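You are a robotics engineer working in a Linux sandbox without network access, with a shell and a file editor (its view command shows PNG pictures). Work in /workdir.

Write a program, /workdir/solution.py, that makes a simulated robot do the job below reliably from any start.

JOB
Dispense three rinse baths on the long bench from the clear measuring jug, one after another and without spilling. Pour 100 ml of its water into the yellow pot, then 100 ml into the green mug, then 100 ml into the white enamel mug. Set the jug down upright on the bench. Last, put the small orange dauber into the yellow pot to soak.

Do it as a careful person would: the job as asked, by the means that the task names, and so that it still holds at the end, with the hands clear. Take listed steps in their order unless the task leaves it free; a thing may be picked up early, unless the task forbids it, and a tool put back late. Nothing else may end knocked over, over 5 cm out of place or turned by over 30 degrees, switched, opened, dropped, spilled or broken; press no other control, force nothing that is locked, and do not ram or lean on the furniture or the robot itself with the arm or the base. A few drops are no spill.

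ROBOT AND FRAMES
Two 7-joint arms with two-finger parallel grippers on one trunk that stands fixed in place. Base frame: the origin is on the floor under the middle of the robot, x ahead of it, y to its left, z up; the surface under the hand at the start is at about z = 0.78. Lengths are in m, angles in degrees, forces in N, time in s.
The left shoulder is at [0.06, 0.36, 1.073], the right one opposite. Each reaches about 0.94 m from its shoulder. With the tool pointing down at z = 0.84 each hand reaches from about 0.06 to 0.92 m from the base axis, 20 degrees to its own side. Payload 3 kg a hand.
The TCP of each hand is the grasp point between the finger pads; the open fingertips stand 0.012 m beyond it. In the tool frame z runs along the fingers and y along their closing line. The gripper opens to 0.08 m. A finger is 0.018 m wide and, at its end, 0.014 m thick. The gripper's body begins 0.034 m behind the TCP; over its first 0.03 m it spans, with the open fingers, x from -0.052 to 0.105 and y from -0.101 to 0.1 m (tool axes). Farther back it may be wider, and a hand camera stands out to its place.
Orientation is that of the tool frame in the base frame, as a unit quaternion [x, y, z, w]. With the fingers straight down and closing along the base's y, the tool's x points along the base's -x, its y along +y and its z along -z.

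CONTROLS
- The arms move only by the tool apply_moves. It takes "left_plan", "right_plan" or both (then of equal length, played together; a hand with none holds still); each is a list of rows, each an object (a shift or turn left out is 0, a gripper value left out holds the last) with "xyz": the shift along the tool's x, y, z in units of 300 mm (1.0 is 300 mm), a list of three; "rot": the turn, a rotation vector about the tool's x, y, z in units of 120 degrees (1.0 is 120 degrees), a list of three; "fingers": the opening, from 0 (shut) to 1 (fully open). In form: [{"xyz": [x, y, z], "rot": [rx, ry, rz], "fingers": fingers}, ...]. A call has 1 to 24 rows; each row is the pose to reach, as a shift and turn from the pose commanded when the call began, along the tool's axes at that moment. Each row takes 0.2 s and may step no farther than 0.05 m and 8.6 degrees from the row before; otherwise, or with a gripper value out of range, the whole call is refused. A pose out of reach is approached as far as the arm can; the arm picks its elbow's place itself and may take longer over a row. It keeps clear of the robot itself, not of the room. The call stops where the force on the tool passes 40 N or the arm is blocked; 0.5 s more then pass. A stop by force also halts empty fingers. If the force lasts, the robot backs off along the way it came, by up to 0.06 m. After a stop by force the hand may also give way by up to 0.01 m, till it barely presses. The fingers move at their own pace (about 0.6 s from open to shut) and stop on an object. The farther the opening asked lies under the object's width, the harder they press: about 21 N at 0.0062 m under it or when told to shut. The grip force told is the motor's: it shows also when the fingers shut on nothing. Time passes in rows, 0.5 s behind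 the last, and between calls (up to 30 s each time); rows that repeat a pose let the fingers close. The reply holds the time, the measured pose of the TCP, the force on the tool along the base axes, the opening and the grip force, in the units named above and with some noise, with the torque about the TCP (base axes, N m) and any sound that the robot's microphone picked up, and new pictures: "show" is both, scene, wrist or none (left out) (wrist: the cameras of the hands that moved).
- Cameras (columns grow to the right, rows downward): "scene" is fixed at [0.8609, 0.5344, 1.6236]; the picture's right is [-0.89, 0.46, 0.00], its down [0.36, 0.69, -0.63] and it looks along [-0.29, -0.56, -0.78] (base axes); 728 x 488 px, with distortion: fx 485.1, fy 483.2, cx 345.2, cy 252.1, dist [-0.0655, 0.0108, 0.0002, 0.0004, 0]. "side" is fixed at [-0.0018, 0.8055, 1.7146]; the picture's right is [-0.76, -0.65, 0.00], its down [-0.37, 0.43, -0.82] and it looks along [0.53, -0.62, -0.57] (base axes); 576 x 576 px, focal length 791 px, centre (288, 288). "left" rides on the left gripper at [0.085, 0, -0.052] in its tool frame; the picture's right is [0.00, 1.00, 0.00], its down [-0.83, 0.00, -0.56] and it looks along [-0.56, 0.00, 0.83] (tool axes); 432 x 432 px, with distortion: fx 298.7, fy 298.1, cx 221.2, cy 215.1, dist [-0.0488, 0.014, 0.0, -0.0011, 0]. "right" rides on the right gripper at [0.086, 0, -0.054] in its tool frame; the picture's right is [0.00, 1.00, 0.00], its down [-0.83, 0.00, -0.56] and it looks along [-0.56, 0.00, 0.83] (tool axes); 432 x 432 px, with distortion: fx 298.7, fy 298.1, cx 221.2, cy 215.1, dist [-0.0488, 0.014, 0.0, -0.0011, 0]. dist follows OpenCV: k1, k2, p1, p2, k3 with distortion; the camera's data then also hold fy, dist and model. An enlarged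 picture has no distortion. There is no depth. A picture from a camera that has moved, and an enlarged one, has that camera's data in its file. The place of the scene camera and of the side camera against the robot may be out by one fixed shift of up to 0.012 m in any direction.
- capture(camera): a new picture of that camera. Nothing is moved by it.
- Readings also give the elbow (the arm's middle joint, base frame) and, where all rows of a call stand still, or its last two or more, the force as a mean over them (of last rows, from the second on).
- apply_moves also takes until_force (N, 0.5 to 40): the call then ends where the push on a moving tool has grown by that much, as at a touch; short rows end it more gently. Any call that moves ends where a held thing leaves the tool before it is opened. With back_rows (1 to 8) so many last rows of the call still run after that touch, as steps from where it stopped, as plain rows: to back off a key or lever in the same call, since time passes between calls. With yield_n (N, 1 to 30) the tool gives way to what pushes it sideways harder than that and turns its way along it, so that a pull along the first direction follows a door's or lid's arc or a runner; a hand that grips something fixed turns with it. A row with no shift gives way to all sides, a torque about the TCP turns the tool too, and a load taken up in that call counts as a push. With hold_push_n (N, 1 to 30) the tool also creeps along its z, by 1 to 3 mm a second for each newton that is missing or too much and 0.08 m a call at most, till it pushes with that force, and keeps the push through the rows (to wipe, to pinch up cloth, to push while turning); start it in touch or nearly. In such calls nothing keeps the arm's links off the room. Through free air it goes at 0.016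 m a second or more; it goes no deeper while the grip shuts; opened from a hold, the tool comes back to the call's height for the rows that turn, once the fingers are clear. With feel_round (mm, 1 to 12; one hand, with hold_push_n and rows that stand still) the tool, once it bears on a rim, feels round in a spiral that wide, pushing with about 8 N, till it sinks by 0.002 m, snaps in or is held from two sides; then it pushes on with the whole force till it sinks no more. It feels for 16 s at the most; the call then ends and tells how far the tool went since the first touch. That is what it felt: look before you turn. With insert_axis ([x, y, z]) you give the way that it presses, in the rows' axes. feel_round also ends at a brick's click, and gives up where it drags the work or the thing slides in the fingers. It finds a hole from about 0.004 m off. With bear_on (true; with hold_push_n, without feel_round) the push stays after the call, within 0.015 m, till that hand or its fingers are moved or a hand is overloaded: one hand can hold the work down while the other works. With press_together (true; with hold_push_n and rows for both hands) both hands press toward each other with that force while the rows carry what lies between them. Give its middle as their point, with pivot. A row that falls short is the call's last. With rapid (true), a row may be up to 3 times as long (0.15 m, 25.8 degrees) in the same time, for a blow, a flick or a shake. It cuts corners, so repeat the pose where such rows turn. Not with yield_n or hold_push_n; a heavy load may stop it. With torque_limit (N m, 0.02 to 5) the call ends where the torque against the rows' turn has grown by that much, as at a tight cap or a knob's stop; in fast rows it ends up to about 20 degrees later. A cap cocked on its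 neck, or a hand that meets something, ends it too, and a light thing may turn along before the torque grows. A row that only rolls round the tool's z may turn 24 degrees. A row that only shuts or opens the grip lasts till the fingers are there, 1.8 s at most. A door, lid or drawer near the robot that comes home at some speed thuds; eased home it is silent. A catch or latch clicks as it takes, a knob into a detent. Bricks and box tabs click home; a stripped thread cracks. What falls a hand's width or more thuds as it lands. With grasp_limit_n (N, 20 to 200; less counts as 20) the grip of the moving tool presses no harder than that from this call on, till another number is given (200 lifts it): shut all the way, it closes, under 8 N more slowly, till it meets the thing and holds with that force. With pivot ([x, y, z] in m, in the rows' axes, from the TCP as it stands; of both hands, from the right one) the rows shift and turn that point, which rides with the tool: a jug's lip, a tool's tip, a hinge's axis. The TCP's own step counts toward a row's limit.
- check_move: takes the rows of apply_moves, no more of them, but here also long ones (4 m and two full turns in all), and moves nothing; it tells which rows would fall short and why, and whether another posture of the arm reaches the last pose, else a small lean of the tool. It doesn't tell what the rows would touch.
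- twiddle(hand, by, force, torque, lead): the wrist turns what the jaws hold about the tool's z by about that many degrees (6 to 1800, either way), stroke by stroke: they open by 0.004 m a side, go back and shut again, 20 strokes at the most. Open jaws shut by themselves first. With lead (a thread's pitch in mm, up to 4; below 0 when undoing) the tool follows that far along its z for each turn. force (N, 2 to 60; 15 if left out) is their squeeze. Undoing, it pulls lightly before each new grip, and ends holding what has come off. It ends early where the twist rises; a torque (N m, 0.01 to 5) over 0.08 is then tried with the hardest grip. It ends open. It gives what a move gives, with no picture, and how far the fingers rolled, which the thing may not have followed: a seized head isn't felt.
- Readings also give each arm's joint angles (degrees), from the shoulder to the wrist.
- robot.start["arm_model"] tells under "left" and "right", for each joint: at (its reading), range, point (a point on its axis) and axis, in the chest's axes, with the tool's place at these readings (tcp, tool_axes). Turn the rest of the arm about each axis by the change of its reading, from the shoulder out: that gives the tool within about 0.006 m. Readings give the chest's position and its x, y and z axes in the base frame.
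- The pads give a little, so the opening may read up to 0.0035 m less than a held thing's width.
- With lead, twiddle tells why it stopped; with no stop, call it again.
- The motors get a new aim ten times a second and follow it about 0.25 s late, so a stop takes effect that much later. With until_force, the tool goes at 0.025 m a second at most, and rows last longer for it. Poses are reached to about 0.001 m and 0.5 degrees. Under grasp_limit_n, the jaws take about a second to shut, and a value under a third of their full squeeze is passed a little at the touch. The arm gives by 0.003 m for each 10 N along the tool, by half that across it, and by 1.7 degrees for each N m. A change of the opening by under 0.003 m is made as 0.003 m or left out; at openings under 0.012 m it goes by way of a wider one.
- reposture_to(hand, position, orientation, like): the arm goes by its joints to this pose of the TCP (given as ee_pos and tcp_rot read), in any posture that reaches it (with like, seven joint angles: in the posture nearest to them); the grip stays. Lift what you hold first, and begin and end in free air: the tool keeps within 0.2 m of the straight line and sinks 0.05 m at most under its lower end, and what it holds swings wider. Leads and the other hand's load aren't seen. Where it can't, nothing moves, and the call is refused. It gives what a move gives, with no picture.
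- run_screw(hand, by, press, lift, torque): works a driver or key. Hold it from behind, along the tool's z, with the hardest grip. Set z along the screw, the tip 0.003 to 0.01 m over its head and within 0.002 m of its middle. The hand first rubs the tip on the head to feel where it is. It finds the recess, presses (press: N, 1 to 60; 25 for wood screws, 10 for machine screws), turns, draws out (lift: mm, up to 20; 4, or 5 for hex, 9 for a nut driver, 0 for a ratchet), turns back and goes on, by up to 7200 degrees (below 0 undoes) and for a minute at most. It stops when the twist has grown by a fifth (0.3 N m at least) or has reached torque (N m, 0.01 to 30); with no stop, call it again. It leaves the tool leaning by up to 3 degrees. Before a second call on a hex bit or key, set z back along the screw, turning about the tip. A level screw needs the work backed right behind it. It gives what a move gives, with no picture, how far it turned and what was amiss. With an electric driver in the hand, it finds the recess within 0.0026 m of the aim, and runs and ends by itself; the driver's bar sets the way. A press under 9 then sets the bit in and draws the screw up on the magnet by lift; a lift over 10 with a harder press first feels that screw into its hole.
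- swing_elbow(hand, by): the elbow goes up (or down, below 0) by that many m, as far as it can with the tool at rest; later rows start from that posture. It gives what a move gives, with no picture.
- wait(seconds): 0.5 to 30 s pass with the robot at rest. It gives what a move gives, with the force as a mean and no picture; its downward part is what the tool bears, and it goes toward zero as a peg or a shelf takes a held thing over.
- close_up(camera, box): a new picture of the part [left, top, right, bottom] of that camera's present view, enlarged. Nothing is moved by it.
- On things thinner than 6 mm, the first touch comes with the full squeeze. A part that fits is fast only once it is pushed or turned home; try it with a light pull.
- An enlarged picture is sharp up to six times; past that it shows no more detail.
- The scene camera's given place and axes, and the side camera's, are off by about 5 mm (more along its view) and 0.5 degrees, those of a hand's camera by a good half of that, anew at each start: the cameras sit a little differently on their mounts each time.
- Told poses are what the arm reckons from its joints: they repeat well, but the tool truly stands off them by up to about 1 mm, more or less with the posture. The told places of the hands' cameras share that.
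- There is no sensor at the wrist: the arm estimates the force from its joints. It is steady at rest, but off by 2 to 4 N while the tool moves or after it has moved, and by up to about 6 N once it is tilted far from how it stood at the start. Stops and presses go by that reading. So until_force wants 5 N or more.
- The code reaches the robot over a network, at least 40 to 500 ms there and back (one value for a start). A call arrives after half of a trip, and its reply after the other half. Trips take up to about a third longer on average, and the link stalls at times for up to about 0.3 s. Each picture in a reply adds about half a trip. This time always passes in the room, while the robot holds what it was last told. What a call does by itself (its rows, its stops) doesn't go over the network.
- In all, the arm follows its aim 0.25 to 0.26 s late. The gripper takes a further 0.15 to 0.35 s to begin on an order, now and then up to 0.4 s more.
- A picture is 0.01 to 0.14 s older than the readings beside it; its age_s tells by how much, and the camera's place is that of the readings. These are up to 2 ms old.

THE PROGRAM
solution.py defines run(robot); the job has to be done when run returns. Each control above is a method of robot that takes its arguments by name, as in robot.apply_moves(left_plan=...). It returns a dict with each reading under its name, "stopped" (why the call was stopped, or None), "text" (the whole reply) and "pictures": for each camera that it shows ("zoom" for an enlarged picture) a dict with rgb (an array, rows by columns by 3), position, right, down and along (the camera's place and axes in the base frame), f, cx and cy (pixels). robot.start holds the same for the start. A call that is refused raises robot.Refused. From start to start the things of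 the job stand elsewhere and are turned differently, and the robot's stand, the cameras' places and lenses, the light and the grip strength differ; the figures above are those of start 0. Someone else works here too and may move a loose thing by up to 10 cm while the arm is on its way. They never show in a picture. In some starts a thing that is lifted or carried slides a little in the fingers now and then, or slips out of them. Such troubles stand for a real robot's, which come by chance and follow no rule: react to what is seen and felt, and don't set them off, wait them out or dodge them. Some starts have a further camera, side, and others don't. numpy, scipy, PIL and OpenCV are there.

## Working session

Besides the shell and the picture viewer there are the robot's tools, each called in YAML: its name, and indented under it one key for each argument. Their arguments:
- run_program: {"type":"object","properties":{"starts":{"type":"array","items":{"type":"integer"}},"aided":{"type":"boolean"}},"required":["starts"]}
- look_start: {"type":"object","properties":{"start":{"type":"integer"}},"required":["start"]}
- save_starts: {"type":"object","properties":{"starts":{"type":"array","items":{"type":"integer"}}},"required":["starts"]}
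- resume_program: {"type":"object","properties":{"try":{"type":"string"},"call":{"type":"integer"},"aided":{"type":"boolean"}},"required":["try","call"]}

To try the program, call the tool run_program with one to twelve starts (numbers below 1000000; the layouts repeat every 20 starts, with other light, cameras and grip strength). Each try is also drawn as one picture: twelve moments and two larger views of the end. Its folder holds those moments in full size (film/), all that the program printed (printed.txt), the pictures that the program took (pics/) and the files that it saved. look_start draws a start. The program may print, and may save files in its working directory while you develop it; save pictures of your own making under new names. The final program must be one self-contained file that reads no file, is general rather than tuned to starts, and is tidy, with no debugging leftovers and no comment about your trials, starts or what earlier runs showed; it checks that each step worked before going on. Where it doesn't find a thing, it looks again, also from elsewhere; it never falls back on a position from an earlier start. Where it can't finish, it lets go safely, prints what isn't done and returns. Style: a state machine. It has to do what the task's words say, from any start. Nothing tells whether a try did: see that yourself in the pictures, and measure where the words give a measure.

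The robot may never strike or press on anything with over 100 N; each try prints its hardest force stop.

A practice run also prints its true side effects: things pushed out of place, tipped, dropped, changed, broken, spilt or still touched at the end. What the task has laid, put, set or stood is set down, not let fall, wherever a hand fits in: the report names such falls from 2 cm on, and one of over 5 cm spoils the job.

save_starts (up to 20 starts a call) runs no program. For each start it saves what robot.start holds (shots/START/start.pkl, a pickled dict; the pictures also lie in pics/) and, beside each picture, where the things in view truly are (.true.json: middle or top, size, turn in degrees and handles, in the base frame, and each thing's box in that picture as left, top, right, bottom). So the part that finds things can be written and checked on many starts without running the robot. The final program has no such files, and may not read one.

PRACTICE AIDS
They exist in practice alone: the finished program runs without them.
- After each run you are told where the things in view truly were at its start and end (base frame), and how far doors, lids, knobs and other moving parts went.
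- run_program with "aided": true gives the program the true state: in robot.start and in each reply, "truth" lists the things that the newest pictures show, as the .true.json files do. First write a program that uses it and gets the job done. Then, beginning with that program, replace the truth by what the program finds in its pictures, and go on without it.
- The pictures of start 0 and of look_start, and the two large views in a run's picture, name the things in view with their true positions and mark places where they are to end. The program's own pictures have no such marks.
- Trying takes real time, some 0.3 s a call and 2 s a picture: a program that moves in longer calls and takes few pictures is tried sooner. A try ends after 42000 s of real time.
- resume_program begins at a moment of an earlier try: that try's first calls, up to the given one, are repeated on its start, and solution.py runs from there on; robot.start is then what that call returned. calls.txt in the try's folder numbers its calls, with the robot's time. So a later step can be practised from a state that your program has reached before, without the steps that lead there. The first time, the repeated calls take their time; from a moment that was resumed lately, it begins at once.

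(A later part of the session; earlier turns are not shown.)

```bash
cd /workdir; cat src/s1_geometry.py src/s2_shapes.py src/s3_view.py
```

```text
"""Pour three 100 ml rinse baths from the measuring jug, set the jug down and soak the dauber.

The things are found by fitting their outlines to the camera pictures. The jug is held by its wall,
beside the handle. A dose is set by how far the jug is tipped, and checked by its water level.
Lengths are in m, volumes in ml and angles in degrees; poses are 4 x 4 matrices in the base frame.
"""
import contextlib
import copy
import itertools
from dataclasses import dataclass
from enum import Enum, auto

import cv2
import numpy as np
from scipy.ndimage import gaussian_filter1d, maximum_filter
from scipy.optimize import brentq
from scipy.spatial.transform import Rotation

BENCH_Z = 0.78
BENCH_DEPTH = 0.60
SIDES = {'left': 1, 'right': -1}
UP = np.array([0.0, 0.0, 1.0])


class Failure(Exception):
    """The job cannot go on."""


# ---------------------------------------------------------------- geometry

def shift(x=0.0, y=0.0, z=0.0):
    pose = np.eye(4)
    pose[:3, 3] = x, y, z
    return pose


def turn(x=0.0, y=0.0, z=0.0):
    """The turn by a rotation vector."""
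    pose = np.eye(4)
    pose[:3, :3] = Rotation.from_rotvec([x, y, z], degrees=True).as_matrix()
    return pose


def nudge(six):
    """A shift (the first three numbers) and a turn (the last three) as one pose."""
    return shift(*six[:3]) @ turn(*six[3:6])


def framed(origin, x, y, z):
    pose = shift(*origin)
    pose[:3, :3] = Rotation.from_matrix(np.stack([x, y, z], 1)).as_matrix()
    return pose


def inverse(pose):
    return np.linalg.inv(pose)


def carried(pose, points):
    """Points given in the frame of a pose (or of a stack of poses), in the outer frame."""
    return points @ np.swapaxes(pose[..., :3, :3], -1, -2) + pose[..., None, :3, 3]


def rotation_vector(pose):
    return Rotation.from_matrix(pose[..., :3, :3]).as_rotvec(degrees=True)


def heading(pose):
    """The compass direction of a pose's x axis."""
    return np.degrees(np.arctan2(pose[..., 1, 0], pose[..., 0, 0]))


def tilt(pose):
    """The angle between a pose's z axis and the vertical."""
    return np.degrees(np.arccos(np.clip(pose[..., 2, 2], -1, 1)))


def wrapped(angle):
    return (angle + 180) % 360 - 180


def apart(pose, other):
    return np.linalg.norm(pose[..., :3, 3] - other[..., :3, 3], axis=-1)


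def unit(vector):
    return vector / np.linalg.norm(vector, axis=-1, keepdims=True)


def ring(radius, height, angles):
    """Points round the z axis; the arguments broadcast."""
    angles = np.radians(angles)
    return np.stack(np.broadcast_arrays(radius * np.cos(angles), radius * np.sin(angles), height), -1).reshape(-1, 3)


def lattice(xs, ys, zs):
    return np.array(list(itertools.product(xs, ys, zs)), float)


def standing(x, y, yaw=0.0, height=0.0):
    """The pose of an upright thing, that high over the bench."""
    return shift(x, y, BENCH_Z + height) @ turn(z=yaw)


FINGERS_DOWN = turn(y=180)
from s1_geometry import *  # BUILD-DROP


# ---------------------------------------------------------------- the things and the hand

@dataclass(frozen=True)
class Cup:
    name: str
    height: float
    rim: float          # outer radius at the top
    mouth: float        # inner radius at the top
    foot: float         # outer radius at the bench
    seam: tuple         # radius and height of the line round the top where its shade changes
    handle: float       # how far the handle stands out from the axis

    def __str__(self):
        return self.name


POT = Cup('yellow pot', 0.100, 0.0380, 0.0350, 0.0334, (0.0365, 0.1000), 0.0)
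MUG = Cup('green mug', 0.095, 0.0399, 0.0365, 0.0380, (0.0384, 0.0944), 0.080)
ENAMEL = Cup('enamel mug', 0.080, 0.0450, 0.0400, 0.0408, (0.0416, 0.0765), 0.076)
CUPS = (POT, MUG, ENAMEL)
JUG, DAUBER = 'jug', 'dauber'
THINGS = (*CUPS, JUG, DAUBER)

# The jug's frame lies in the middle of its bottom, with x toward the spout.
JUG_HEIGHT, JUG_FLOOR, JUG_RIM = 0.1446, 0.0044, 0.0587
SPOUT_OUT, SPOUT_WIDTH, SPOUT_FOOT = 0.0116, 12.3, 0.115
HANDLE_BAR = np.linspace([-0.0938, 0, 0.04], [-0.096, 0, 0.112], 12)
HANDLE_TOP = np.linspace([-0.064, 0, 0.1342], [-0.082, 0, 0.1345], 8)
LIP = np.array([JUG_RIM + SPOUT_OUT, 0.0, JUG_HEIGHT])


def jug_outer(height):
    return 0.04995 + 0.0663 * height


def jug_inner(height):
    return 0.0481 + 0.0637 * height


def spout(height, angles):
    """How far the spout bulges from the wall."""
    rise = np.clip((height - SPOUT_FOOT) / (JUG_HEIGHT - SPOUT_FOOT), 0, 1)
    return SPOUT_OUT * rise * np.exp(-0.5 * (wrapped(angles) / SPOUT_WIDTH) ** 2)


def jug_hull():
    """Points on the outside of the jug, closest along the side that it pours from."""
    def wall(heights, angles):
        return ring(jug_outer(heights[:, None]) + spout(heights[:, None], angles), heights[:, None], angles)
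    return np.vstack([wall(np.linspace(0, JUG_HEIGHT, 5), np.arange(20, 341, 20)),
                      wall(np.linspace(0, JUG_HEIGHT, 19), np.zeros(1)),
                      ring(0.022, 0.0, np.arange(0, 360, 60)),
                      lattice([-0.101], [-0.01, 0.01], [0.022, 0.08, 0.135])])


JUG_HULL = jug_hull()
JUG_BELLY = JUG_HULL[(JUG_HULL[:, 2] < 0.08) & (JUG_HULL[:, 0] > -0.07)]
JUG_SLICES = np.linspace(JUG_FLOOR, JUG_HEIGHT, 1403)


def volume_below(level):
    """The water in the upright jug when it stands that high."""
    low, high = jug_inner(JUG_FLOOR), jug_inner(level)
    return 1e6 * np.pi * (level - JUG_FLOOR) * (low * low + low * high + high * high) / 3


def level_of(volume):
    return np.interp(volume, volume_below(JUG_SLICES), JUG_SLICES)


def volume_at_brim(tilts):
    """The water that just runs over at each tilt: at the lip or, tipped far, at the root of the spout."""
    cos, sin = np.cos(np.radians(tilts))[:, None], np.sin(np.radians(tilts))[:, None]
    crest = np.maximum(*((height * cos - (jug_inner(height) + out) * sin) for height, out in CRESTS))
    radii = jug_inner(JUG_SLICES)
    wet = np.arccos(np.clip((JUG_SLICES * cos - crest) / sin / radii, -1, 1))
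    return 1e6 * (radii ** 2 * (wet - np.sin(wet) * np.cos(wet))).mean(1) * (JUG_HEIGHT - JUG_FLOOR)


CRESTS = (JUG_HEIGHT, 0.0099), (0.124, 0.0)      # height, and how far out from the wall
BRIM_TILTS = np.arange(86, 5, -0.5)
BRIM_VOLUMES = volume_at_brim(BRIM_TILTS)


def brim_tilt(volume):
    return np.interp(volume, BRIM_VOLUMES, BRIM_TILTS)


# The dauber's frame lies in the middle of its foot; the profile gives radius and height.
DAUBER_PROFILE = np.array([[0.0105, 0.0], [0.0115, 0.007], [0.009, 0.018], [0.0105, 0.046], [0.0075, 0.053]])
DAUBER_HULL = ring(DAUBER_PROFILE[:, :1], DAUBER_PROFILE[:, 1:], np.arange(0, 360, 30))

MAX_OPENING = 0.08
CAMERA = framed([0.0862, 0, -0.0535], [0, 1, 0], [-0.8266, 0, -0.5628], [-0.5628, 0, 0.8266])


def hand_hull(opening=MAX_OPENING):
    """Points on the outside of the fingers, the palm and what is mounted on it, in the tool frame."""
    depths = np.arange(0.012, -0.033, -0.002)
    backs = opening / 2 + np.interp(-depths, [0.005, 0.02], [0.0132, 0.024])
    fingers = [[x, sign * y, z] for y, z in zip(backs, depths) for sign in (1, -1) for x in (-0.009, 0.009)]
    across, narrow = np.linspace(-0.1, 0.1, 11), np.linspace(-0.022, 0.022, 3)
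    palm = [lattice([-x, x], across, [z]) for x, z in ((0.015, -0.033), (0.029, -0.047), (0.032, -0.09))]
    mounted = [lattice([x], narrow, [z]) for x, z in ((-0.053, -0.042), (-0.053, -0.083), (-0.04, -0.042),
                                                      (0.069, -0.058), (0.088, -0.044), (0.113, -0.072))]
    return np.vstack([fingers, *palm, *mounted])


HAND_HULL = hand_hull()


# ---------------------------------------------------------------- what must not be touched

class Room:
    """The furniture as boxes, and the things that stand on the bench as upright cylinders."""

    def __init__(self, bench_edge):
        self.edge = bench_edge
        self.middle = bench_edge + 0.2
        self.things = {}
        wall = bench_edge + BENCH_DEPTH
        self.boxes = np.array([
            [[wall - 0.03, -2, 0], [3, 2, 3]],                        # the wall and what hangs on it
            [[bench_edge + 0.17, 0.44, 0], [3, 2, 1.02]],             # the case on the left
            [[bench_edge + 0.26, 0.46, 0], [3, 2, 3]],                # the screen on that case
            [[bench_edge, -2, 0], [3, -0.31, BENCH_Z + 0.04]],        # the tray on the right
            [[-1, -2, 0], [0.18, 2, 1.0]]])                           # the robot's own mount

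    def cylinders(self, without=()):
        """x, y, radius and top of each."""
        rows = []
        for thing, pose in self.things.items():
            if thing in without:
                continue
            if thing == JUG:
                parts = [(0, 0, 0.06, JUG_HEIGHT), (0.055, 0, 0.017, JUG_HEIGHT), (-0.083, 0, 0.021, JUG_HEIGHT)]
            elif thing == DAUBER:
                parts = [(0, z, 0.013, 0.012 + 0.042 * pose[2, 2] + pose[2, 3] - BENCH_Z) for z in (0.01, 0.043)]
            else:
                parts = [(0, 0, thing.rim, thing.height)]
                parts += [(x, 0, 0.012, thing.height - 0.004) for x in np.arange(thing.handle - 0.012, 0.04, -0.015)]
            rows += [(*(pose @ [x, 0, z, 1])[:2], radius, BENCH_Z + top) for x, z, radius, top in parts]
        return rows

    def gap(self, points, without=()):
        """How far each point stays from the furniture and the things (the bench top aside)."""
        x, y, z = np.moveaxis(points.astype(np.float32), -1, 0)
        gap = np.full(x.shape, np.inf, np.float32)
        for low, high in self.boxes.tolist():
            outside = [np.maximum(a - value, value - b) for value, a, b in zip((x, y, z), low, high)]
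            gap = np.minimum(gap, np.maximum(np.maximum(outside[0], outside[1]), outside[2]))
        for cx, cy, radius, top in self.cylinders(without):
            gap = np.minimum(gap, np.maximum(np.hypot(x - cx, y - cy) - radius, z - top))
        return gap

    def lift(self, points, margin):
        """How far each set of the jug's points has to rise to clear the bench and the other things."""
        x, y, z = np.moveaxis(points, -1, 0)
        floor = np.full(z.shape, BENCH_Z + 0.01)
        for cx, cy, radius, top in self.cylinders(without=(JUG,)):
            floor = np.where(np.hypot(x - cx, y - cy) < radius + margin, np.maximum(floor, top), floor)
        return (floor + margin - z).max(-1)
from s1_geometry import *  # BUILD-DROP


# ---------------------------------------------------------------- pictures

COLOURS = {     # the range of hues, the least saturation and the least brightness
    'yellow': (34, 68, 0.55, 14), 'green': (85, 165, 0.33, 14), 'orange': (4, 28, 0.45, 60),
    'shaded orange': (4, 26, 0.45, 14)}


class View:
    """A picture and the camera that took it; `mount` corrects the camera's told pose."""

    def __init__(self, picture, mount=np.eye(4), camera=None):
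        self.rgb, self.camera = picture['rgb'], camera
        self.told = framed(picture['position'], picture['right'], picture['down'], picture['along'])
        self.pose = self.told @ mount
        self.focal = np.array([picture['f'], picture.get('fy', picture['f'])])
        self.centre = np.array([picture['cx'], picture['cy']])
        self.distortion = np.zeros(5) if picture.get('dist') is None else picture['dist']
        self.size = np.array(self.rgb.shape[1::-1])
        self.clear = np.ones(self.rgb.shape[:2], np.uint8)
        self.tone = cv2.GaussianBlur(np.log(self.rgb.astype(np.float32) + 25), (0, 0), 0.7)

    @property
    def eye(self):
        return self.pose[:3, 3]

    def pixels(self, points):
        local = (points - self.eye) @ self.pose[:3, :3]
        flat = np.clip(local[..., :2] / np.maximum(local[..., 2:], 1e-3), -1.5, 1.5)
        x, y = flat[..., 0], flat[..., 1]
        k1, k2, p1, p2, k3 = self.distortion
        r2 = x * x + y * y
        radial = 1 + r2 * (k1 + r2 * (k2 + r2 * k3))
        bent = np.stack([x * radial + 2 * p1 * x * y + p2 * (r2 + 2 * x * x),
                         y * radial + 2 * p2 * x * y + p1 * (r2 + 2 * y * y)], -1)
        return bent * self.focal + self.centre

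    def shows(self, pixels):
        column, row = np.moveaxis(np.clip(pixels, 0, self.size - 1).astype(int), -1, 0)
        return ((pixels > 2) & (pixels < self.size - 3)).all(-1) & (self.clear[row, column] > 0)

    def blank_out(self, solids):
        """Ignore what lies behind these convex solids, each given by points."""
        for points in solids:
            if ((points - self.eye) @ self.pose[:3, 2]).min() > 0.02:
                cv2.fillConvexPoly(self.clear, cv2.convexHull(self.pixels(points).astype(np.int32)), 0)

    def scale(self, point):
        """Pixels for each metre at that point."""
        return self.focal[0] / max((point - self.eye) @ self.pose[:3, 2], 0.02)

    def spot(self, pixel, height):
        """The point that high over the bench which is seen at a pixel."""
        aim = np.asarray(pixel, float)
        for _ in range(4):
            ray = self.pose[:3, :3] @ [*(aim - self.centre) / self.focal, 1]
            aim = aim + pixel - self.pixels(self.eye + ray)
        return self.eye + ray * (BENCH_Z + height - self.eye[2]) / min(ray[2], -1e-3)

    def coloured(self, name):
        """1 for each pixel that has that colour, else 0."""
        blurred = cv2.GaussianBlur(self.rgb.astype(np.float32), (0, 0), 0.7)
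        hue, saturation, value = cv2.split(cv2.cvtColor(blurred, cv2.COLOR_RGB2HSV))
        if name == 'pale':
            return ((saturation < 0.3) & (value > 60)).astype(np.float32)
        low, high, rich, bright = COLOURS[name]
        return ((hue > low) & (hue < high) & (saturation > rich) & (value > bright)).astype(np.float32)

    def plan(self, image, xs, ys, height):
        """An image of this view laid on a level plane (rows along x), and where that is in view."""
        pixels = self.pixels(np.stack(np.broadcast_arrays(xs[:, None], ys, BENCH_Z + height), -1))
        return sampled(image, pixels), self.shows(pixels)


def sampled(image, pixels):
    pixels = pixels.astype(np.float32)
    return cv2.remap(image, pixels[..., 0], pixels[..., 1], cv2.INTER_LINEAR, borderMode=cv2.BORDER_REPLICATE)


def edge_offsets(view, points, ridge, width):
    """Look across a curve for an edge (or a thin bright ridge) within about that width.

    Gives the curve's normals in the picture, how far along them the edge lies, how sure that is,
    and the width, all in pixels.
    """
    pixels = view.pixels(points)
    along = np.gradient(pixels, axis=0)
    along /= np.linalg.norm(along, axis=1, keepdims=True) + 1e-9
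    normals = along[:, ::-1] * [-1, 1]
    scale = view.scale(points.mean(0))
    spread = max(width * scale, 0.8)
    offsets = np.arange(-int(3 * spread + 6), int(3 * spread + 6) + 0.1, 0.5)
    across = pixels[:, None] + normals[:, None] * offsets[:, None]
    profile = sum(sampled(view.tone, across + k * along[:, None]) for k in (-2, 0, 2)) / 3
    if ridge:
        blur = 2 * max(0.0008 * scale, 0.8)
        strength = np.maximum(-gaussian_filter1d(profile.mean(2), blur, axis=1, order=2) * blur ** 2, 0) ** 2
    else:
        strength = ((gaussian_filter1d(profile, 1.5, axis=1, order=1) * 1.5) ** 2).sum(2)
    weights = strength / (strength.max(1, keepdims=True) + 0.02 ** 2) * np.exp(-0.5 * (offsets / spread) ** 2)
    found = (weights * offsets).sum(1) / (weights.sum(1) + 1e-9)
    return normals, found, weights.max(1) * view.shows(pixels), spread


def fit_edges(views, model, guess, doubt, widths):
    """Fit the numbers of a model to the edges in the views, within ever narrower widths.

    `model(numbers, view)` lists curves as (points, is a ridge); `doubt` tells how far each number may
    be off the guess. Gives the numbers and, for each view, how well each curve lies on an edge (0 to 1).
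    """
    guess, doubt = np.asarray(guess, float), np.asarray(doubt, float)
    numbers = guess.copy()
    for width in widths:
        normal, pull, support = np.diag(doubt ** -2), (guess - numbers) / doubt ** 2, []
        for view in views:
            curves = model(numbers, view)
            varied = [model(numbers + change, view) for change in np.diag(doubt * 1e-3)]
            support.append([])
            for k, (points, ridge) in enumerate(curves):
                normals, found, sure, spread = edge_offsets(view, points, ridge, width)
                moves = view.pixels(np.stack([other[k][0] for other in varied])) - view.pixels(points)
                slopes = (moves * normals).sum(2) / (doubt * 1e-3)[:, None]
                normal += slopes * sure @ slopes.T / spread ** 2
                pull += slopes @ (sure * found) / spread ** 2
                support[-1].append(sure.sum() / max(view.shows(view.pixels(points)).sum(), 5))
        numbers = numbers + np.linalg.solve(normal, pull)
    return numbers, np.array(support)


def calibrate(picture, tool):
    """The error in a hand camera's mount, from where it sees the edges of the open fingers."""
    view, steps = View(picture), np.linspace(0, 1, 10)
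    edges = [lattice([0.0104], [sign * 0.0485], 0.012 * steps - 0.0039) for sign in (1, -1)]
    edges += [lattice(0.014 * steps - 0.0054, [sign * 0.0475], [-0.0059]) for sign in (1, -1)]
    points = np.vstack(edges)
    outward = np.sign(points) * [0, 0.0012, 0]
    shifts = lattice(np.arange(-9, 10), np.arange(-9, 10), np.arange(-13.5, 14, 1.5)) / 1000
    outside, inside = (sampled(view.tone.mean(2), view.pixels(
        carried(tool, points + side * outward) - (shifts @ view.told[:3, :3].T)[:, None])) for side in (1, -1))
    rough = shifts[np.clip(outside - inside, -1, 0.7).mean(1).argmax()]

    def model(six, _):
        return [(carried(view.told @ inverse(view.told @ nudge(six)) @ tool, edge), False) for edge in edges]

    six, _ = fit_edges([view], model, [*rough, 0, 0, 0], [0.003] * 3 + [0.005, 0.005, 0.17],
                       [0.0007, 0.0005, 0.0003, 0.0003, 0.0002])
    return nudge(six)


def find_bench(views):
    """The x of the bench's near edge: the bench is a dark band between the floor and the wall."""
    xs, ys = np.arange(0.1, 1.3, 0.004), np.arange(-0.3, 0.4, 0.01)
    depth = round(BENCH_DEPTH / 0.004)
    score = 0
    for view in views:
        tone, shown = view.plan(view.tone.mean(2), xs, ys, 0.0)
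        rise = np.clip(np.roll(tone, -3, 0) - np.roll(tone, 3, 0), -0.6, 0.6)
        rise = (rise * (np.roll(shown, -3, 0) & np.roll(shown, 3, 0))).mean(1)
        score = score + rise[depth:] - rise[:-depth]
    return xs[np.argmax(gaussian_filter1d(score, 2))]
```

```bash
cd /workdir; cat src/s5_arm.py src/s6_pour.py src/s7_eyes.py
```

```text
from s2_shapes import *  # BUILD-DROP


# ---------------------------------------------------------------- the arms

ROW_SHIFT, ROW_TURN, MAX_ROWS = 0.3, 120, 24       # the units of a row, and the rows in a call
LINK_RADIUS = 0.075


class Stopped(Exception):
    """A move did not get to its end."""


def sweep(start, goals, fractions, long_way=False):
    """Poses on the straight way from start to each goal, turning about the vertical one way or the other."""
    begin, ends = Rotation.from_matrix(start[:3, :3]), Rotation.from_matrix(goals[:, :3, :3])
    change = (ends * begin.inv()).as_quat()
    spin = wrapped(2 * np.degrees(np.arctan2(change[:, 2], change[:, 3])))
    lean = (begin.inv() * Rotation.from_rotvec(-spin[:, None] * UP, degrees=True) * ends).as_rotvec()
    spin = spin - np.copysign(360, spin) * long_way
    poses = np.tile(np.eye(4), (len(goals), len(fractions), 1, 1))
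    for k, part in enumerate(fractions):
        spun = Rotation.from_rotvec(part * spin[:, None] * UP, degrees=True)
        poses[:, k, :3, :3] = (spun * begin * Rotation.from_rotvec(part * lean)).as_matrix()
        poses[:, k, :3, 3] = start[:3, 3] + part * (goals[:, :3, 3] - start[:3, 3])
    return poses


def eased(rows):
    """Fractions of a move, one for each row, that start and end gently."""
    return (1 - np.cos(np.linspace(0, np.pi, rows + 1)[1:])) / 2


class Chain:
    """The kinematics of one arm, for many postures at once."""

    def __init__(self, model, chest):
        self.zero = np.array(model['at'])
        self.points = np.array(model['point']) + chest
        self.axes = unit(np.array(model['axis']))
        self.crossing = np.cross(np.eye(3), self.axes[:, None])
        self.tool = framed(np.array(model['tcp']) + chest, *np.array(model['tool_axes']))
        self.limits = np.array(model['range'], float)
        self.limits[3] = 36, 168        # the elbow keeps well short of being stretched or folded

    def forward(self, joints):
        """The tool's pose, and a point on each joint's axis with that axis."""
        link = np.tile(np.eye(4), (len(joints), 1, 1))
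        points, axes = np.empty((2, len(joints), 7, 3))
        for i, angle in enumerate(np.radians(joints - self.zero).T[:, :, None, None]):
            points[:, i] = link[:, :3, :3] @ self.points[i] + link[:, :3, 3]
            axes[:, i] = link[:, :3, :3] @ self.axes[i]
            move = np.tile(np.eye(4), (len(joints), 1, 1))
            cross = self.crossing[i]
            move[:, :3, :3] += np.sin(angle) * cross + (1 - np.cos(angle)) * (cross @ cross)
            move[:, :3, 3] = self.points[i] - move[:, :3, :3] @ self.points[i]
            link = link @ move
        return link @ self.tool, points, axes

    def follow(self, joints, paths):
        """Track paths by the least joint motion, as the arm does: postures, links and the worst miss."""
        joints = np.tile(joints, (len(paths), 1))
        postures, links, miss = [], [], np.zeros(len(paths))
        for goals in np.swapaxes(paths, 0, 1):
            for _ in range(4):
                tool, points, axes = self.forward(joints)
                twist = goals[:, :3, :3] @ np.swapaxes(tool[:, :3, :3], 1, 2)
                twist = (twist - np.swapaxes(twist, 1, 2))[:, [2, 0, 1], [1, 2, 0]] / 2
                error = np.hstack([goals[:, :3, 3] - tool[:, :3, 3], 0.3 * twist])
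                effect = np.concatenate([np.cross(axes, tool[:, None, :3, 3] - points), 0.3 * axes], 2)
                step = effect @ np.linalg.solve(np.swapaxes(effect, 1, 2) @ effect + 2e-4 * np.eye(6), error[..., None])
                joints = joints + np.clip(np.degrees(step[..., 0]), -25, 25)
            miss = np.maximum(miss, np.linalg.norm(error, axis=1))
            postures.append(joints)
            wrist = tool[:, :3, 3] - 0.21 * tool[:, :3, 2]
            links.append(np.stack([points[:, 3], (points[:, 3] + points[:, 5]) / 2, points[:, 5], wrist], 1))
        return np.stack(postures, 1), np.stack(links, 1), miss


class Arm:
    """One arm. `pose` is where the tool has been told to be, `measured` where it says it is."""

    def __init__(self, robot, side, room):
        self.robot, self.side, self.room = robot, side, room
        self.chain = Chain(robot.start['arm_model'][side], np.array(robot.start['chest position']))
        self.shoulder = self.chain.points[0]
        self.read(robot.start)
        self.pose = self.measured

    def read(self, reply):
        self.measured = shift(*reply[f'{self.side}_ee_pos'])
        self.measured[:3, :3] = Rotation.from_quat(reply[f'{self.side}_tcp_rot']).as_matrix()
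        self.joints = np.array(reply[f'{self.side}_joint angles'])
        self.opening = reply[f'{self.side}_opening']

    def solids(self):
        """Convex solids, each given by points, that cover the arm as it stands."""
        joints = self.chain.forward(self.joints[None])[1][0]
        knots = [*joints[[0, 3, 5]], *carried(self.measured, lattice([0], [0], [-0.21, -0.14]))]
        ball, radii = unit(lattice(*[[-1, -0.4, 0.4, 1]] * 3)), (LINK_RADIUS, LINK_RADIUS, 0.06, 0.06)
        links = [middle + radius * ball for a, b, radius in zip(knots, knots[1:], radii)
                 for middle in np.linspace(a, b, 10)]
        hand = [lattice([-0.032, 0.032], [-0.1, 0.1], [-0.09, -0.035]),
                lattice([-0.053, 0.113], [-0.022, 0.022], [-0.083, -0.042])]
        hand += [lattice([-0.009, 0.009], sign * (self.opening / 2 + np.array(sides)), depths) for sign in (1, -1)
                 for sides, depths in (([0, 0.014], [-0.008, 0.012]), ([0.008, 0.024], [-0.035, -0.008]))]
        return links + [carried(self.measured, box) for box in hand]

    def plan(self, poses, **fingers):
        rows, last = [], np.zeros(3)
        for step in inverse(self.pose) @ np.asarray(poses):
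            vector = rotation_vector(step)
            if np.linalg.norm(vector - last) > 180:     # keep turning on past a half turn
                vector = vector - 360 * unit(vector)
            rows.append(dict(xyz=(step[:3, 3] / ROW_SHIFT).tolist(), rot=(vector / ROW_TURN).tolist(), **fingers))
            last = vector
        return {f'{self.side}_plan': rows}

    def play(self, poses, opening=None, **options):
        """Run through the poses, one a row."""
        fingers = {} if opening is None else {'fingers': float(np.clip(opening / MAX_OPENING, 0, 1))}
        for first in range(0, len(poses), MAX_ROWS):
            part = poses[first:first + MAX_ROWS]
            reply = self.robot.apply_moves(**self.plan(part, **fingers), **options)
            self.read(reply)
            short = f'{self.side} hand out of reach' in reply['text']
            self.pose = self.measured if reply['stopped'] or short else part[-1]
            if reply['stopped'] or short:
                raise Stopped(reply['stopped'] or 'out of reach')

    def glide(self, goal, long_way=False, step=0.04, swing=7.5, **options):
        """Go straight to the goal, by no more than that step and swing in a row."""
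        start = self.pose
        probe = sweep(start, goal[None], [0.01], long_way)[0, 0]
        rows = 50 * np.pi * max(np.linalg.norm(probe[:3, 3] - start[:3, 3]) / step,
                                np.linalg.norm(rotation_vector(inverse(start) @ probe)) / swing)
        calls = int(rows // MAX_ROWS) + 1
        for call in range(calls):
            fractions = (call + eased(int(rows / calls) + 1)) / calls
            self.play(sweep(start, goal[None], fractions, long_way)[0], **options)

    def repose(self, goal):
        """Go to the goal by the joints, into the posture nearest to the one at the start."""
        self.read(self.robot.reposture_to(
            hand=self.side, position=goal[:3, 3].tolist(), like=self.robot.start[f'{self.side}_joint angles'],
            orientation=Rotation.from_matrix(goal[:3, :3]).as_quat().tolist()))
        self.pose = self.measured

    def touch(self, goal):
        """Go slowly toward the goal; tells whether something was met on the way."""
        try:
            self.glide(goal, step=0.004, until_force=8)
        except Stopped:
            return True
        return False

    def set_fingers(self, opening):
        self.play([self.pose], opening)
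        self.rest(0.5)

    def rest(self, seconds):
        self.read(self.robot.wait(seconds=seconds))

    def rate(self, errands, hull=HAND_HULL, without=(), margin=0.006):
        """Rate errands: rows of tool poses, each begun by a straight way from here to its first pose.

        Gives the cost of each (infinite where it cannot be done), whether its first turn goes the long
        way round, and its whole path. `hull` holds points of the hand and its load, in the tool frame.
        """
        ways = [sweep(self.pose, errands[:, 0], np.arange(1, 10) / 10, long_way) for long_way in (False, True)]
        paths = np.concatenate([np.concatenate([way, errands], 1) for way in ways])
        postures, links, miss = self.chain.follow(self.joints, paths)
        slack = np.minimum(postures - self.chain.limits[:, 0], self.chain.limits[:, 1] - postures)[:, 1:].min((1, 2))
        sound = (miss < 0.004) & (slack > 2)
        gap = np.full(len(paths), -1.0)
        if sound.any():
            gap[sound] = np.minimum(self.room.gap(carried(paths[sound, 1:], hull), without).min((1, 2)),
                                    self.room.gap(links[sound, 1:]).min((1, 2)) - LINK_RADIUS)
        travel = np.abs(np.diff(postures, axis=1)).max(2).sum(1)
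        cost = travel / 300 + 3 * np.exp(-np.maximum(slack, 0) / 10) + 3 * np.exp(-np.maximum(gap, 0) / 0.01)
        cost = np.where(gap > margin, cost, np.inf).reshape(2, -1)
        long_way = cost.argmin(0)
        return cost.min(0), long_way.astype(bool), paths[long_way * len(errands) + np.arange(len(errands))]

    def after(self, path):
        """This arm as it would be at the end of the path."""
        arm = copy.copy(self)
        arm.pose, arm.joints = path[-1], self.chain.follow(self.joints, path[None])[0][0, -1]
        return arm

    def accepts(self, path):
        """Whether the robot itself finds that it can follow the path."""
        picks = np.unique(np.linspace(0, len(path) - 1, MAX_ROWS).round().astype(int))
        return 'fall short' not in self.robot.check_move(**self.plan(path[picks]))['text']

    def choose(self, errands, costs=0.0, **options):
        """The best errand that can be done: its index and the way round to it, or None."""
        ratings, long_way, paths = self.rate(np.asarray(errands), **options)
        ratings = ratings + costs
        for index in np.argsort(ratings)[:8]:
            if np.isfinite(ratings[index]) and self.accepts(paths[index]):
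                return index, long_way[index]
        return None
from s5_arm import *  # BUILD-DROP


# ---------------------------------------------------------------- pouring

DOSE = 100
CARRY = 0.13        # how high over the bench the jug's bottom travels
READY = 10          # how far short of its brim the jug is tipped for a last look
ROW_TIME = 0.2
WEIR = 1.22         # the flow in ml a second when the jug is tipped one degree past its brim


def outflow(volume, tilts):
    """What runs out while the jug goes through these tilts, one a row. The spout acts as a weir."""
    left = volume
    for angle in np.interp(np.arange(0, len(tilts) - 1, 0.25), range(len(tilts)), tilts):
        left -= ROW_TIME / 4 * WEIR * max(angle - brim_tilt(left), 0) ** 2
    return volume - left


def dosing_tilts(volume, dose):
    """The tilts, one for each row of a single call, that let the dose run out at an even flow."""
    start = brim_tilt(volume) - 3
    drained = brim_tilt(volume - dose * np.clip(np.arange(-3, 18) / 17, 0, 1)) - brim_tilt(volume)

    def tilts(lead):
        rise = start + drained + lead * np.append(eased(6), np.ones(15))
        return np.append(rise, rise[-1] - [4, 11, 18])

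    return tilts(brentq(lambda lead: outflow(volume, tilts(lead)) - dose, 0, 30))


class Pour:
    """One way to tip the jug over a cup: its lip sinks toward the cup's middle as the tilt grows.

    The spout points to `yaw`. While the jug is still upright, its lip stands `ahead` beyond the cup.
    """
    TILTS = np.arange(0, 91, 3.0)
    TIPPED = np.stack([turn(y=angle) @ shift(*-LIP) for angle in TILTS])

    def __init__(self, room, cup, volume, yaw, ahead):
        self.yaw, self.frame = yaw, standing(*room.things[cup][:2, 3], yaw, cup.height)
        self.ready = brim_tilt(volume) - READY
        self.deepest = min(brim_tilt(volume - DOSE) + 12, 88)
        self.forward = ahead * np.maximum(1 - self.TILTS / (self.ready + READY - 2), 0) - 0.006
        poses = self.frame @ np.stack([shift(x) for x in self.forward]) @ self.TIPPED
        needed = np.maximum(room.lift(carried(poses, JUG_HULL), 0.008), 0.015)
        needed = np.maximum.accumulate(needed[::-1])[::-1]
        descent = CARRY + JUG_HEIGHT - cup.height - needed[0]
        self.height = needed + descent * np.maximum(1 - self.TILTS / self.ready, 0)
        fall = np.interp(self.ready + READY + 2, self.TILTS, self.height)
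        self.cost = 100 * max(fall - 0.022, 0) + 2 * ahead if fall < 0.06 else np.inf

    def jug(self, tilts):
        """The jug's pose at each of the tilts."""
        forward, height = (np.interp(tilts, self.TILTS, values) for values in (self.forward, self.height))
        return np.stack([self.frame @ shift(x, 0, z) @ turn(y=angle) @ shift(*-LIP)
                         for x, z, angle in zip(forward, height, tilts)])


def ways_to_pour(room, cup, volume, watcher):
    """The pours into that cup, each with the jug's poses from upright to its deepest tilt, and their costs.

    Pours toward the watching hand cost less, since the jug does not hide the cup from it.
    """
    pours = [Pour(room, cup, volume, yaw, ahead) for yaw in range(0, 360, 15) for ahead in (0, 0.1, 0.2)]
    sight = unit((watcher - room.things[cup])[:2, 3])
    costs = np.array([pour.cost + 3 * max(0.5 - sight @ pour.frame[:2, 0], 0) for pour in pours])
    return pours, np.stack([pour.jug(np.linspace(0, pour.deepest, 10)) for pour in pours]), costs


# ---------------------------------------------------------------- grips and places

def wall_grips(*sides):
    """Grips deep down on the jug's wall, that far round from the spout to either side."""
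    return [turn(z=sign * side) @ shift(0.0561, 0, 0.114) @ turn(y=3.7) @ turn(z=flip) @ FINGERS_DOWN
            for side in sides for sign in (1, -1) for flip in (90, -90)]


# A grip is the tool's pose in the frame of the thing.
POURING_GRIPS, FETCHING_GRIPS = wall_grips(156), wall_grips(60, 90, 120)
WIDTHS = {JUG: (0.0012, 0.01), DAUBER: (0.012, 0.026)}       # the openings at which a thing is in the fingers
DAUBER_HAND = dict(hull=hand_hull(0.054), without=(DAUBER,), margin=0.002)
CAREFULLY = dict(step=0.03, swing=6)
HOVER = 0.15        # how high over a grip the hand travels


def laden(grip):
    """The arguments by which an arm rates errands with the jug in that grip."""
    hull = np.vstack([hand_hull(WIDTHS[JUG][1]), carried(inverse(grip), JUG_HULL)])
    return dict(hull=hull, without=(JUG,), margin=0.004)


def down_to(tool):
    """The errand from hovering over a tool pose down to it."""
    return np.stack([shift(z=height) @ tool for height in np.linspace(HOVER, 0, 6)])


def jug_places(room, to_grip_anew):
    """The likeliest free places for the jug, with their costs. Mid-bench is best, clear of pot and dauber."""
    xs, ys, yaws = lattice(room.edge + np.arange(0.09, 0.45, 0.025), np.arange(-0.24, 0.28, 0.03),
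                           range(-180, 180, 30)).T
    places = np.stack([standing(*place) for place in zip(xs, ys, yaws)])
    gap = room.gap(carried(places, JUG_HULL[JUG_HULL[:, 2] < 0.03]) + [0, 0, 0.01], (JUG,)).min(1)
    costs = 3 * np.exp(-gap / 0.02)
    if to_grip_anew:
        handles = carried(places, HANDLE_TOP)[:, 0]
        costs += abs(yaws) / 90 + 40 * np.maximum(np.hypot(handles[:, 0] - 0.06, abs(handles[:, 1]) + 0.36) - 0.66, 0)
    else:
        costs += 150 * (np.maximum(abs(xs - room.middle) - 0.13, 0) + np.maximum(abs(ys) - 0.12, 0))
        for thing in (POT, DAUBER):
            costs += 20 * np.maximum(0.19 - apart(places, room.things[thing]), 0)
    best = np.argsort(np.where(gap > 0.015, costs, np.inf))[:150]
    return places[best], costs[best]


def gauging_poses(room, grip, watcher):
    """Tool poses in which the watching hand sees the carried jug from the side against bare bench, with costs."""
    places = lattice(room.edge + np.arange(0.0, 0.4, 0.04), np.arange(-0.28, 0.3, 0.04), range(0, 360, 15))
    jugs = np.stack([standing(*place, CARRY) for place in places])
    camera = watcher @ CAMERA
    sight = inverse(jugs) @ camera[:, 3]
    picture = carried(inverse(camera), jugs[:, :3, 3] + 0.07 * UP)
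    level = np.hypot(sight[:, 0], sight[:, 1])
    in_view = (np.hypot(picture[:, 0], picture[:, 1]) < 0.4 * picture[:, 2]) & (picture[:, 1] < 0.12 * picture[:, 2])
    sound = in_view & (abs(sight[:, 0]) < 0.5 * level) & (level > 0.3)
    jugs, costs = jugs[sound], (8 * level + 4 * abs(sight[:, 0]))[sound]
    points = carried(jugs, np.vstack([ring(0.05, np.array([[0.0], [0.05]]), np.arange(0, 360, 30)), HANDLE_BAR[:5:2]]))
    eye = camera[:3, 3]
    for height in (0.0, 0.07):
        behind = eye + (points - eye) * (eye[2] - BENCH_Z - height) / (eye - points)[..., 2:]
        gap = np.minimum(room.gap(behind, (JUG,)), behind[..., 0] - room.edge)
        costs = costs + 10 * np.clip(1 - gap / 0.025, 0, 1).mean(1)
    return jugs @ grip, costs


def dauber_grips(room):
    """The likeliest grips on the dauber, with their costs. Those that let it hang below the fingers are best."""
    pose = room.things[DAUBER]
    if tilt(pose) > 45:
        leans, flips, _ = lattice([0, 15, -15, 30, -30, 45, -45], [0, 180], [0]).T
        grips = np.stack([shift(-0.0065, 0, 0.029 + 0.012 * lean / 45) @ turn(y=90 + lean) @ turn(z=flip)
                          for lean, flip in zip(leans, flips)])
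        costs = -abs(leans) / 30
    else:
        yaws, leans, heights = lattice(range(0, 360, 10), [0, 8, -8, 17, -17, 30, -30, 45, -45], [0.051, 0.055]).T
        grips = np.stack([shift(z=height) @ turn(z=yaw) @ FINGERS_DOWN @ turn(y=lean)
                          for yaw, lean, height in zip(yaws, leans, heights)])
        costs = abs(leans) / 20 + 400 * (heights - heights.min())
    hands = carried(pose @ grips, DAUBER_HAND['hull'])
    costs = costs + 10 * np.exp(-room.gap(hands, (DAUBER,)).min(1) / 0.005)
    best = [index for index in np.argsort(costs) if hands[index, :, 2].min() > BENCH_Z + 0.001][:220]
    return grips[best], costs[best]


def dips(pot, grip, opening):
    """Tool poses that hold the dauber as deep in the pot as the fingers fit, with their costs."""
    dauber = carried(inverse(grip), DAUBER_HULL)
    tools, costs = [], []
    for lean in (0, 10, -10, 20, -20, 30, -30):
        tool = FINGERS_DOWN @ turn(y=lean)
        points = carried(tool, np.vstack([dauber, hand_hull(opening)]))
        for depth in np.arange(0.03, -0.012, -0.001):
            middle, radius = cv2.minEnclosingCircle(points[points[:, 2] < depth, :2].astype(np.float32))
            if radius < POT.mouth - 0.002:
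                tool = shift(-middle[0], -middle[1], POT.height - depth) @ tool
                tools += [standing(*pot[:2, 3], yaw) @ tool for yaw in range(0, 360, 15)]
                costs += [200 * carried(tool, dauber)[:, 2].min()] * 24
                break
    return tools, np.array(costs)
from s4_find import *  # BUILD-DROP


# ---------------------------------------------------------------- looking

def looking(eye, target, downward):
    """The tool pose that puts the hand's camera at the eye, aimed at the target."""
    along = unit(np.subtract(target, eye))
    down = unit(downward - along * (along @ downward))
    return framed(eye, np.cross(down, along), down, along) @ inverse(CAMERA)


class Eyes:
    """The two hand cameras. What they show of the things is kept in the room."""

    def __init__(self, robot, room, arms):
        self.robot, self.room, self.arms = robot, room, arms
        self.mounts = {side: calibrate(robot.start['pictures'][side], arm.measured) for side, arm in arms.items()}
        self.calibrated = False

    def past_arms(self, picture, side):
        view = View(picture, self.mounts[side], side)
        for arm in self.arms.values():
            view.blank_out(arm.solids())
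        return view

    def view(self, side):
        return self.past_arms(self.robot.capture(camera=side)['pictures'][side], side)

    def enlarged(self, view, points):
        """A close-up of the part of a present view that holds the points."""
        pixels = np.clip(view.pixels(points), 0, view.size)
        half = min(np.ptp(pixels, axis=0).max() / 2 + 10, view.size.min() / 2)
        middle = np.clip((pixels.min(0) + pixels.max(0)) / 2, half, view.size - half)
        box = np.concatenate([middle - half, middle + half]).round().astype(int).tolist()
        return self.past_arms(self.robot.close_up(camera=view.camera, box=box)['pictures']['zoom'], view.camera)

    def swivel(self, views):
        """Finish the cameras' calibration from views of the things as they now stand."""
        views = views + [View(self.robot.start['pictures'][side], self.mounts[side], side) for side in SIDES]
        for side, swivel in fit_swivels(views, self.room.things).items():
            self.mounts[side] = self.mounts[side] @ swivel
            for view in views:
                if view.camera == side:
                    view.pose = view.told @ self.mounts[side]
        self.calibrated = True

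    def sight_round(self, thing, views, known):
        """A cup's or the jug's pose, near the known one or else anywhere, and the views that show it."""
        x, y, scores = find_rim(views, thing, self.room, known, MOVED_AT_MOST)
        needed, yaw = 0.48, None
        if known is not None:
            *place, near = find_rim(views, thing, self.room, known, 0.012)
            rim = carried(known, ring(*rim_of(thing), np.arange(0, 360, 10)))
            if near.max() > max(0.3, scores.max() - 0.2):
                (x, y), scores, needed, yaw = place, near, 0.3, heading(known)
            elif max(view.shows(view.pixels(rim)).mean() for view in views) < 0.7:
                needed = 0.65       # its old place is hidden, so it may well be there still
        if scores.max() < needed:
            return None, []
        if yaw is None:
            yaw = 0 if thing == POT else find_yaw(views, thing, x, y, known)
        views = [view for view, score in zip(views, scores) if score > 0.3]
        return fit_standing(views, thing, standing(x, y, yaw))[0], views

    def sight_dauber(self, views, known):
        pose, scores = find_dauber(views, self.room, known)
        if scores.max() < 0.72:
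            return None, []
        return pose, [view for view, score in zip(views, scores) if score > 0.6]

    def locate(self, thing, views, afresh=False):
        """Bring a thing's pose up to date; tells whether the views show it."""
        known = None if afresh else self.room.things.get(thing)
        pose, views = self.sight_dauber(views, known) if thing == DAUBER else self.sight_round(thing, views, known)
        if pose is None:
            return False
        distance = min(apart(view.pose, pose) for view in views)
        if known is None or distance < 0.35 or apart(pose, known) > (0.04 if thing == DAUBER else 0.018) * distance:
            self.room.things[thing] = pose
        return True
```

```bash
cd /workdir; cat dev/t_weir6.py dev/t_look2.py dev/data.py dev/ed.py; ls runs | tail -15; nproc; uptime; df -h /workdir | tail -1
```

```text
from t_weir5 import *
from s6_pour import dosing_tilts,outflow
q=dict(h0=0,k=1.22,p=2.0,out=9.9,root=124.); V=table(q)
E=[(s,v0,v0-v1,brentq(lambda e:flow(V,q,v0,t+e)-max(v0-v1,0.3),-20,20),ch) for s,v0,v1,t,off,ch,sl in D]
E+=[(64,419,107,0.54,0.2),(69,385,85,-0.68,-0.5),(69,300,8,-0.96,-0.6),(69,292,7,-0.28,0),(70,417,86,-0.58,0),(70,333,16,-0.05,0)]
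def run(prior,gain,floor,cw,name=''):
    last=None; big=[]; small=[]; first=[]
    for s,v0,d,L,c in E:
        if s!=last: lead=prior
        want=100 if d>50 else max(d,10); use=max(lead,floor) if want>50 else lead
        e=outflow(v0,dosing_tilts(v0,want)-use+L)-want; (first if s!=last else big if want>50 else small).append(e); last=s
        lead+=gain*(L-cw*c-lead)
    f=lambda a:np.percentile(a,[0,10,50,90,100]).round(0)
    print(prior,gain,floor,cw,'first',f(first),'later',f(big),'short',(np.array(big)<-7).sum(),len(big),'topup',f(small))
for a in ((0.5,0.5,-9,0),(0.5,0.5,-9,1),(0.5,0.5,0,1),(0.5,0.5,0.1,1),(0.5,0.5,0.2,1),(0.5,0.6,0.1,0.5),(0.5,0.7,0.1,1),(0.5,0.6,0.1,0),(0.5,0.6,0.2,0)): run(*a)
from data import *
from s7_eyes import *
import time
NAMES={POT:'yellow pot',MUG:'mug',ENAMEL:'enamel mug',JUG:'measuring jug'}
out=[]; rng=np.random.default_rng(0)
for d in sorted(glob.glob('../runs/%s_start*'%sys.argv[2]))[int(sys.argv[1])::2]:
    P,_=masked(d)
    L=[(a,b) for a,b in zip(P,P[1:]) if a['call']==b['call']=='capture' and a['cam']=='left' and b['cam']=='right' and a['state']==b['state'] and a['state'] not in('gauge','inspect','survey')]
    for a,r in L[:34]:
        views=[a['view'](),r['view']()]; T=places(r['truth']); room=Room(r['edge']); base={**r['things'],**{k:v for k,v in T.items() if k!=r['held']}}
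        E=Eyes.__new__(Eyes); E.room=room
        for th in NAMES:
            if th==r['held'] or th not in T or r['truth'][NAMES[th]]['tilt']>1: continue
            o=dict(run=d[-11:],n=r['n'],state=r['state'],th=str(th),held=r['held'],share=[v.shows(v.pixels(carried(T[th],ring(*rim_of(th),np.arange(0,360,10))))).mean() for v in views],dist=[apart(v.pose,T[th]) for v in views])
            for key,K in (('still',T[th]),('moved',T[th]@turn(z=(a_:=rng.uniform(0,360)))@shift(m:=rng.uniform(0.015,0.1))@turn(z=-a_))):
                room.things={**base,th:K}; seen=E.locate(th,views); o[key]=(seen,1000*apart(room.things[th],T[th]),wrapped(heading(room.things[th])-heading(T[th])),1000*apart(K,T[th]))
            out.append(o)
pickle.dump(out,open(f'look2_{sys.argv[1]}.pkl','wb'))
import sys; sys.path[:0]=['/workdir/src','/workdir/dev']
from util import *
from s2_shapes import *
def runs(): return sorted([d for d in glob.glob('/workdir/runs/01[012]_start*')],key=lambda d:int(d.split('start')[-1])%20)
def pics(d): return [(os.path.basename(f)[4:-4],load(f)) for f in sorted(glob.glob(d+'/pics/*.png'))]
def places(T):
    out={}
    for key,n,off,flip in ((POT,'yellow pot',0,0),(MUG,'mug',0.019,0),(ENAMEL,'enamel mug',0.016,0),(JUG,'measuring jug',0.0137,180),(DAUBER,'mask dauber',0,0)):
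        if n not in T: continue
        t=T[n]; a=np.radians(t['yaw']); c=np.array(t['centre'][:2])-off*np.array([np.cos(a),np.sin(a)]); out[key]=standing(*c,t['yaw']+flip)
    return out
def tile(ims,cols):
    h=max(i.shape[0] for i in ims); w=max(i.shape[1] for i in ims); rows=(len(ims)+cols-1)//cols
    W=np.zeros((rows*h,cols*w,3),np.uint8)
    for k,i in enumerate(ims): W[k//cols*h:k//cols*h+i.shape[0],k%cols*w:k%cols*w+i.shape[1]]=i
    return W
def overlay(view,pts,scale=1.0,col=(0,255,0),gain=1.3,im=None):
    if im is None: im=cv2.resize(np.clip(view.rgb*gain,0,255).astype(np.uint8),None,fx=scale,fy=scale,interpolation=cv2.INTER_CUBIC)
    for u in view.pixels(pts):
        if abs(u).max()<3000: cv2.circle(im,(int(((u[0]+0.5)*scale-0.5)*16),int(((u[1]+.5)*scale-.5)*16)),13,col,-1,cv2.LINE_AA,4)
    return im
def record(d):
    from s3_view import View
    R=pickle.load(open(d+'/rec.pkl','rb')); files=sorted(glob.glob(d+'/pics/*.png')); files=[f for f in files if not os.path.basename(f).startswith('000')]
    P=[r for r in R if 'n' in r]; assert len(P)==len(files),(len(P),len(files))
    for r,f in zip(P,files):
        r['file']=f; r['view']=(lambda f=f,r=r:View(load(f),r['mounts'][r['cam']],r['cam']))
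        r['things']={next(t for t in THINGS if str(t)==k):v for k,v in r['things'].items()}
    return P,[r for r in R if 'pour' in r]

def masked(d):
    """records whose view() has the arms blanked; joints from the record or by approximate IK"""
    import s5_arm as A, s8_job as J
    P,pours=record(d); st=pickle.load(open(sorted(glob.glob('/workdir/shots/*/start.pkl'))[0],'rb'))
    class R: start=st
    arms={s:A.Arm(R,s,None) for s in SIDES}
    for r in P:
        v=r['view'](); 
        for side,a in arms.items():
            if 'arms' in r: a.measured,a.joints,a.opening=r['arms'][side]; continue
            goal=v.told@inverse(CAMERA) if side==r['cam'] else r['tool'] if side==r['side'] else None
            if goal is None: continue
            best=None
            for lw in (False,True):
                path=A.sweep(a.measured,goal[None],np.arange(1,13)/12,lw); q,_,miss=a.chain.follow(a.joints,path); q=q[0,-1]; c=miss[0]*100+np.maximum(np.maximum(a.chain.limits[:,0]-q,q-a.chain.limits[:,1]),0).sum()+lw
                if best is None or c<best[0]: best=(c,q)
            a.joints,a.measured=best[1],goal; a.opening=0.004 if side==r['side'] and r['held']==JUG else 0.08 if side!=r['side'] else 0.04
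        sol=[p for a in arms.values() for p in a.solids()]
        js=[carried(r['tool']@inverse(r['grip']),JUG_HULL[(JUG_HULL[:,2]<0.08)&(JUG_HULL[:,0]>-0.07)])] if r['held']==JUG else []
        def mk(jug=True,f=r['view'],sol=sol,js=js): v=f(); v.blank_out(sol+js*jug); return v
        r['view']=mk
    return P,pours
def sub(p,*pairs):
    p='/workdir/src/'+p; s=open(p).read()
    for a,b in zip(pairs[::2],pairs[1::2]):
        assert a in s,a
        s=s.replace(a,b)
    open(p,'w').write(s)
def block(p,a,b,new):
    p='/workdir/src/'+p; s=open(p).read(); i=s.index(a); j=s.index(b,i) if b else len(s)
    open(p,'w').write(s[:i]+new+s[j:])
022_start14
022_start3
022_start7
023_start60
023_start61
023_start62
023_start63
023_start64
023_start65
023_start66
023_start67
023_start68
023_start69
023_start70
023_start71
2
 08:56:29 up  6:24,  0 users,  load average: 0.08, 0.04, 0.01
/dev/vda        252G  2.1G   80G   3% /
```

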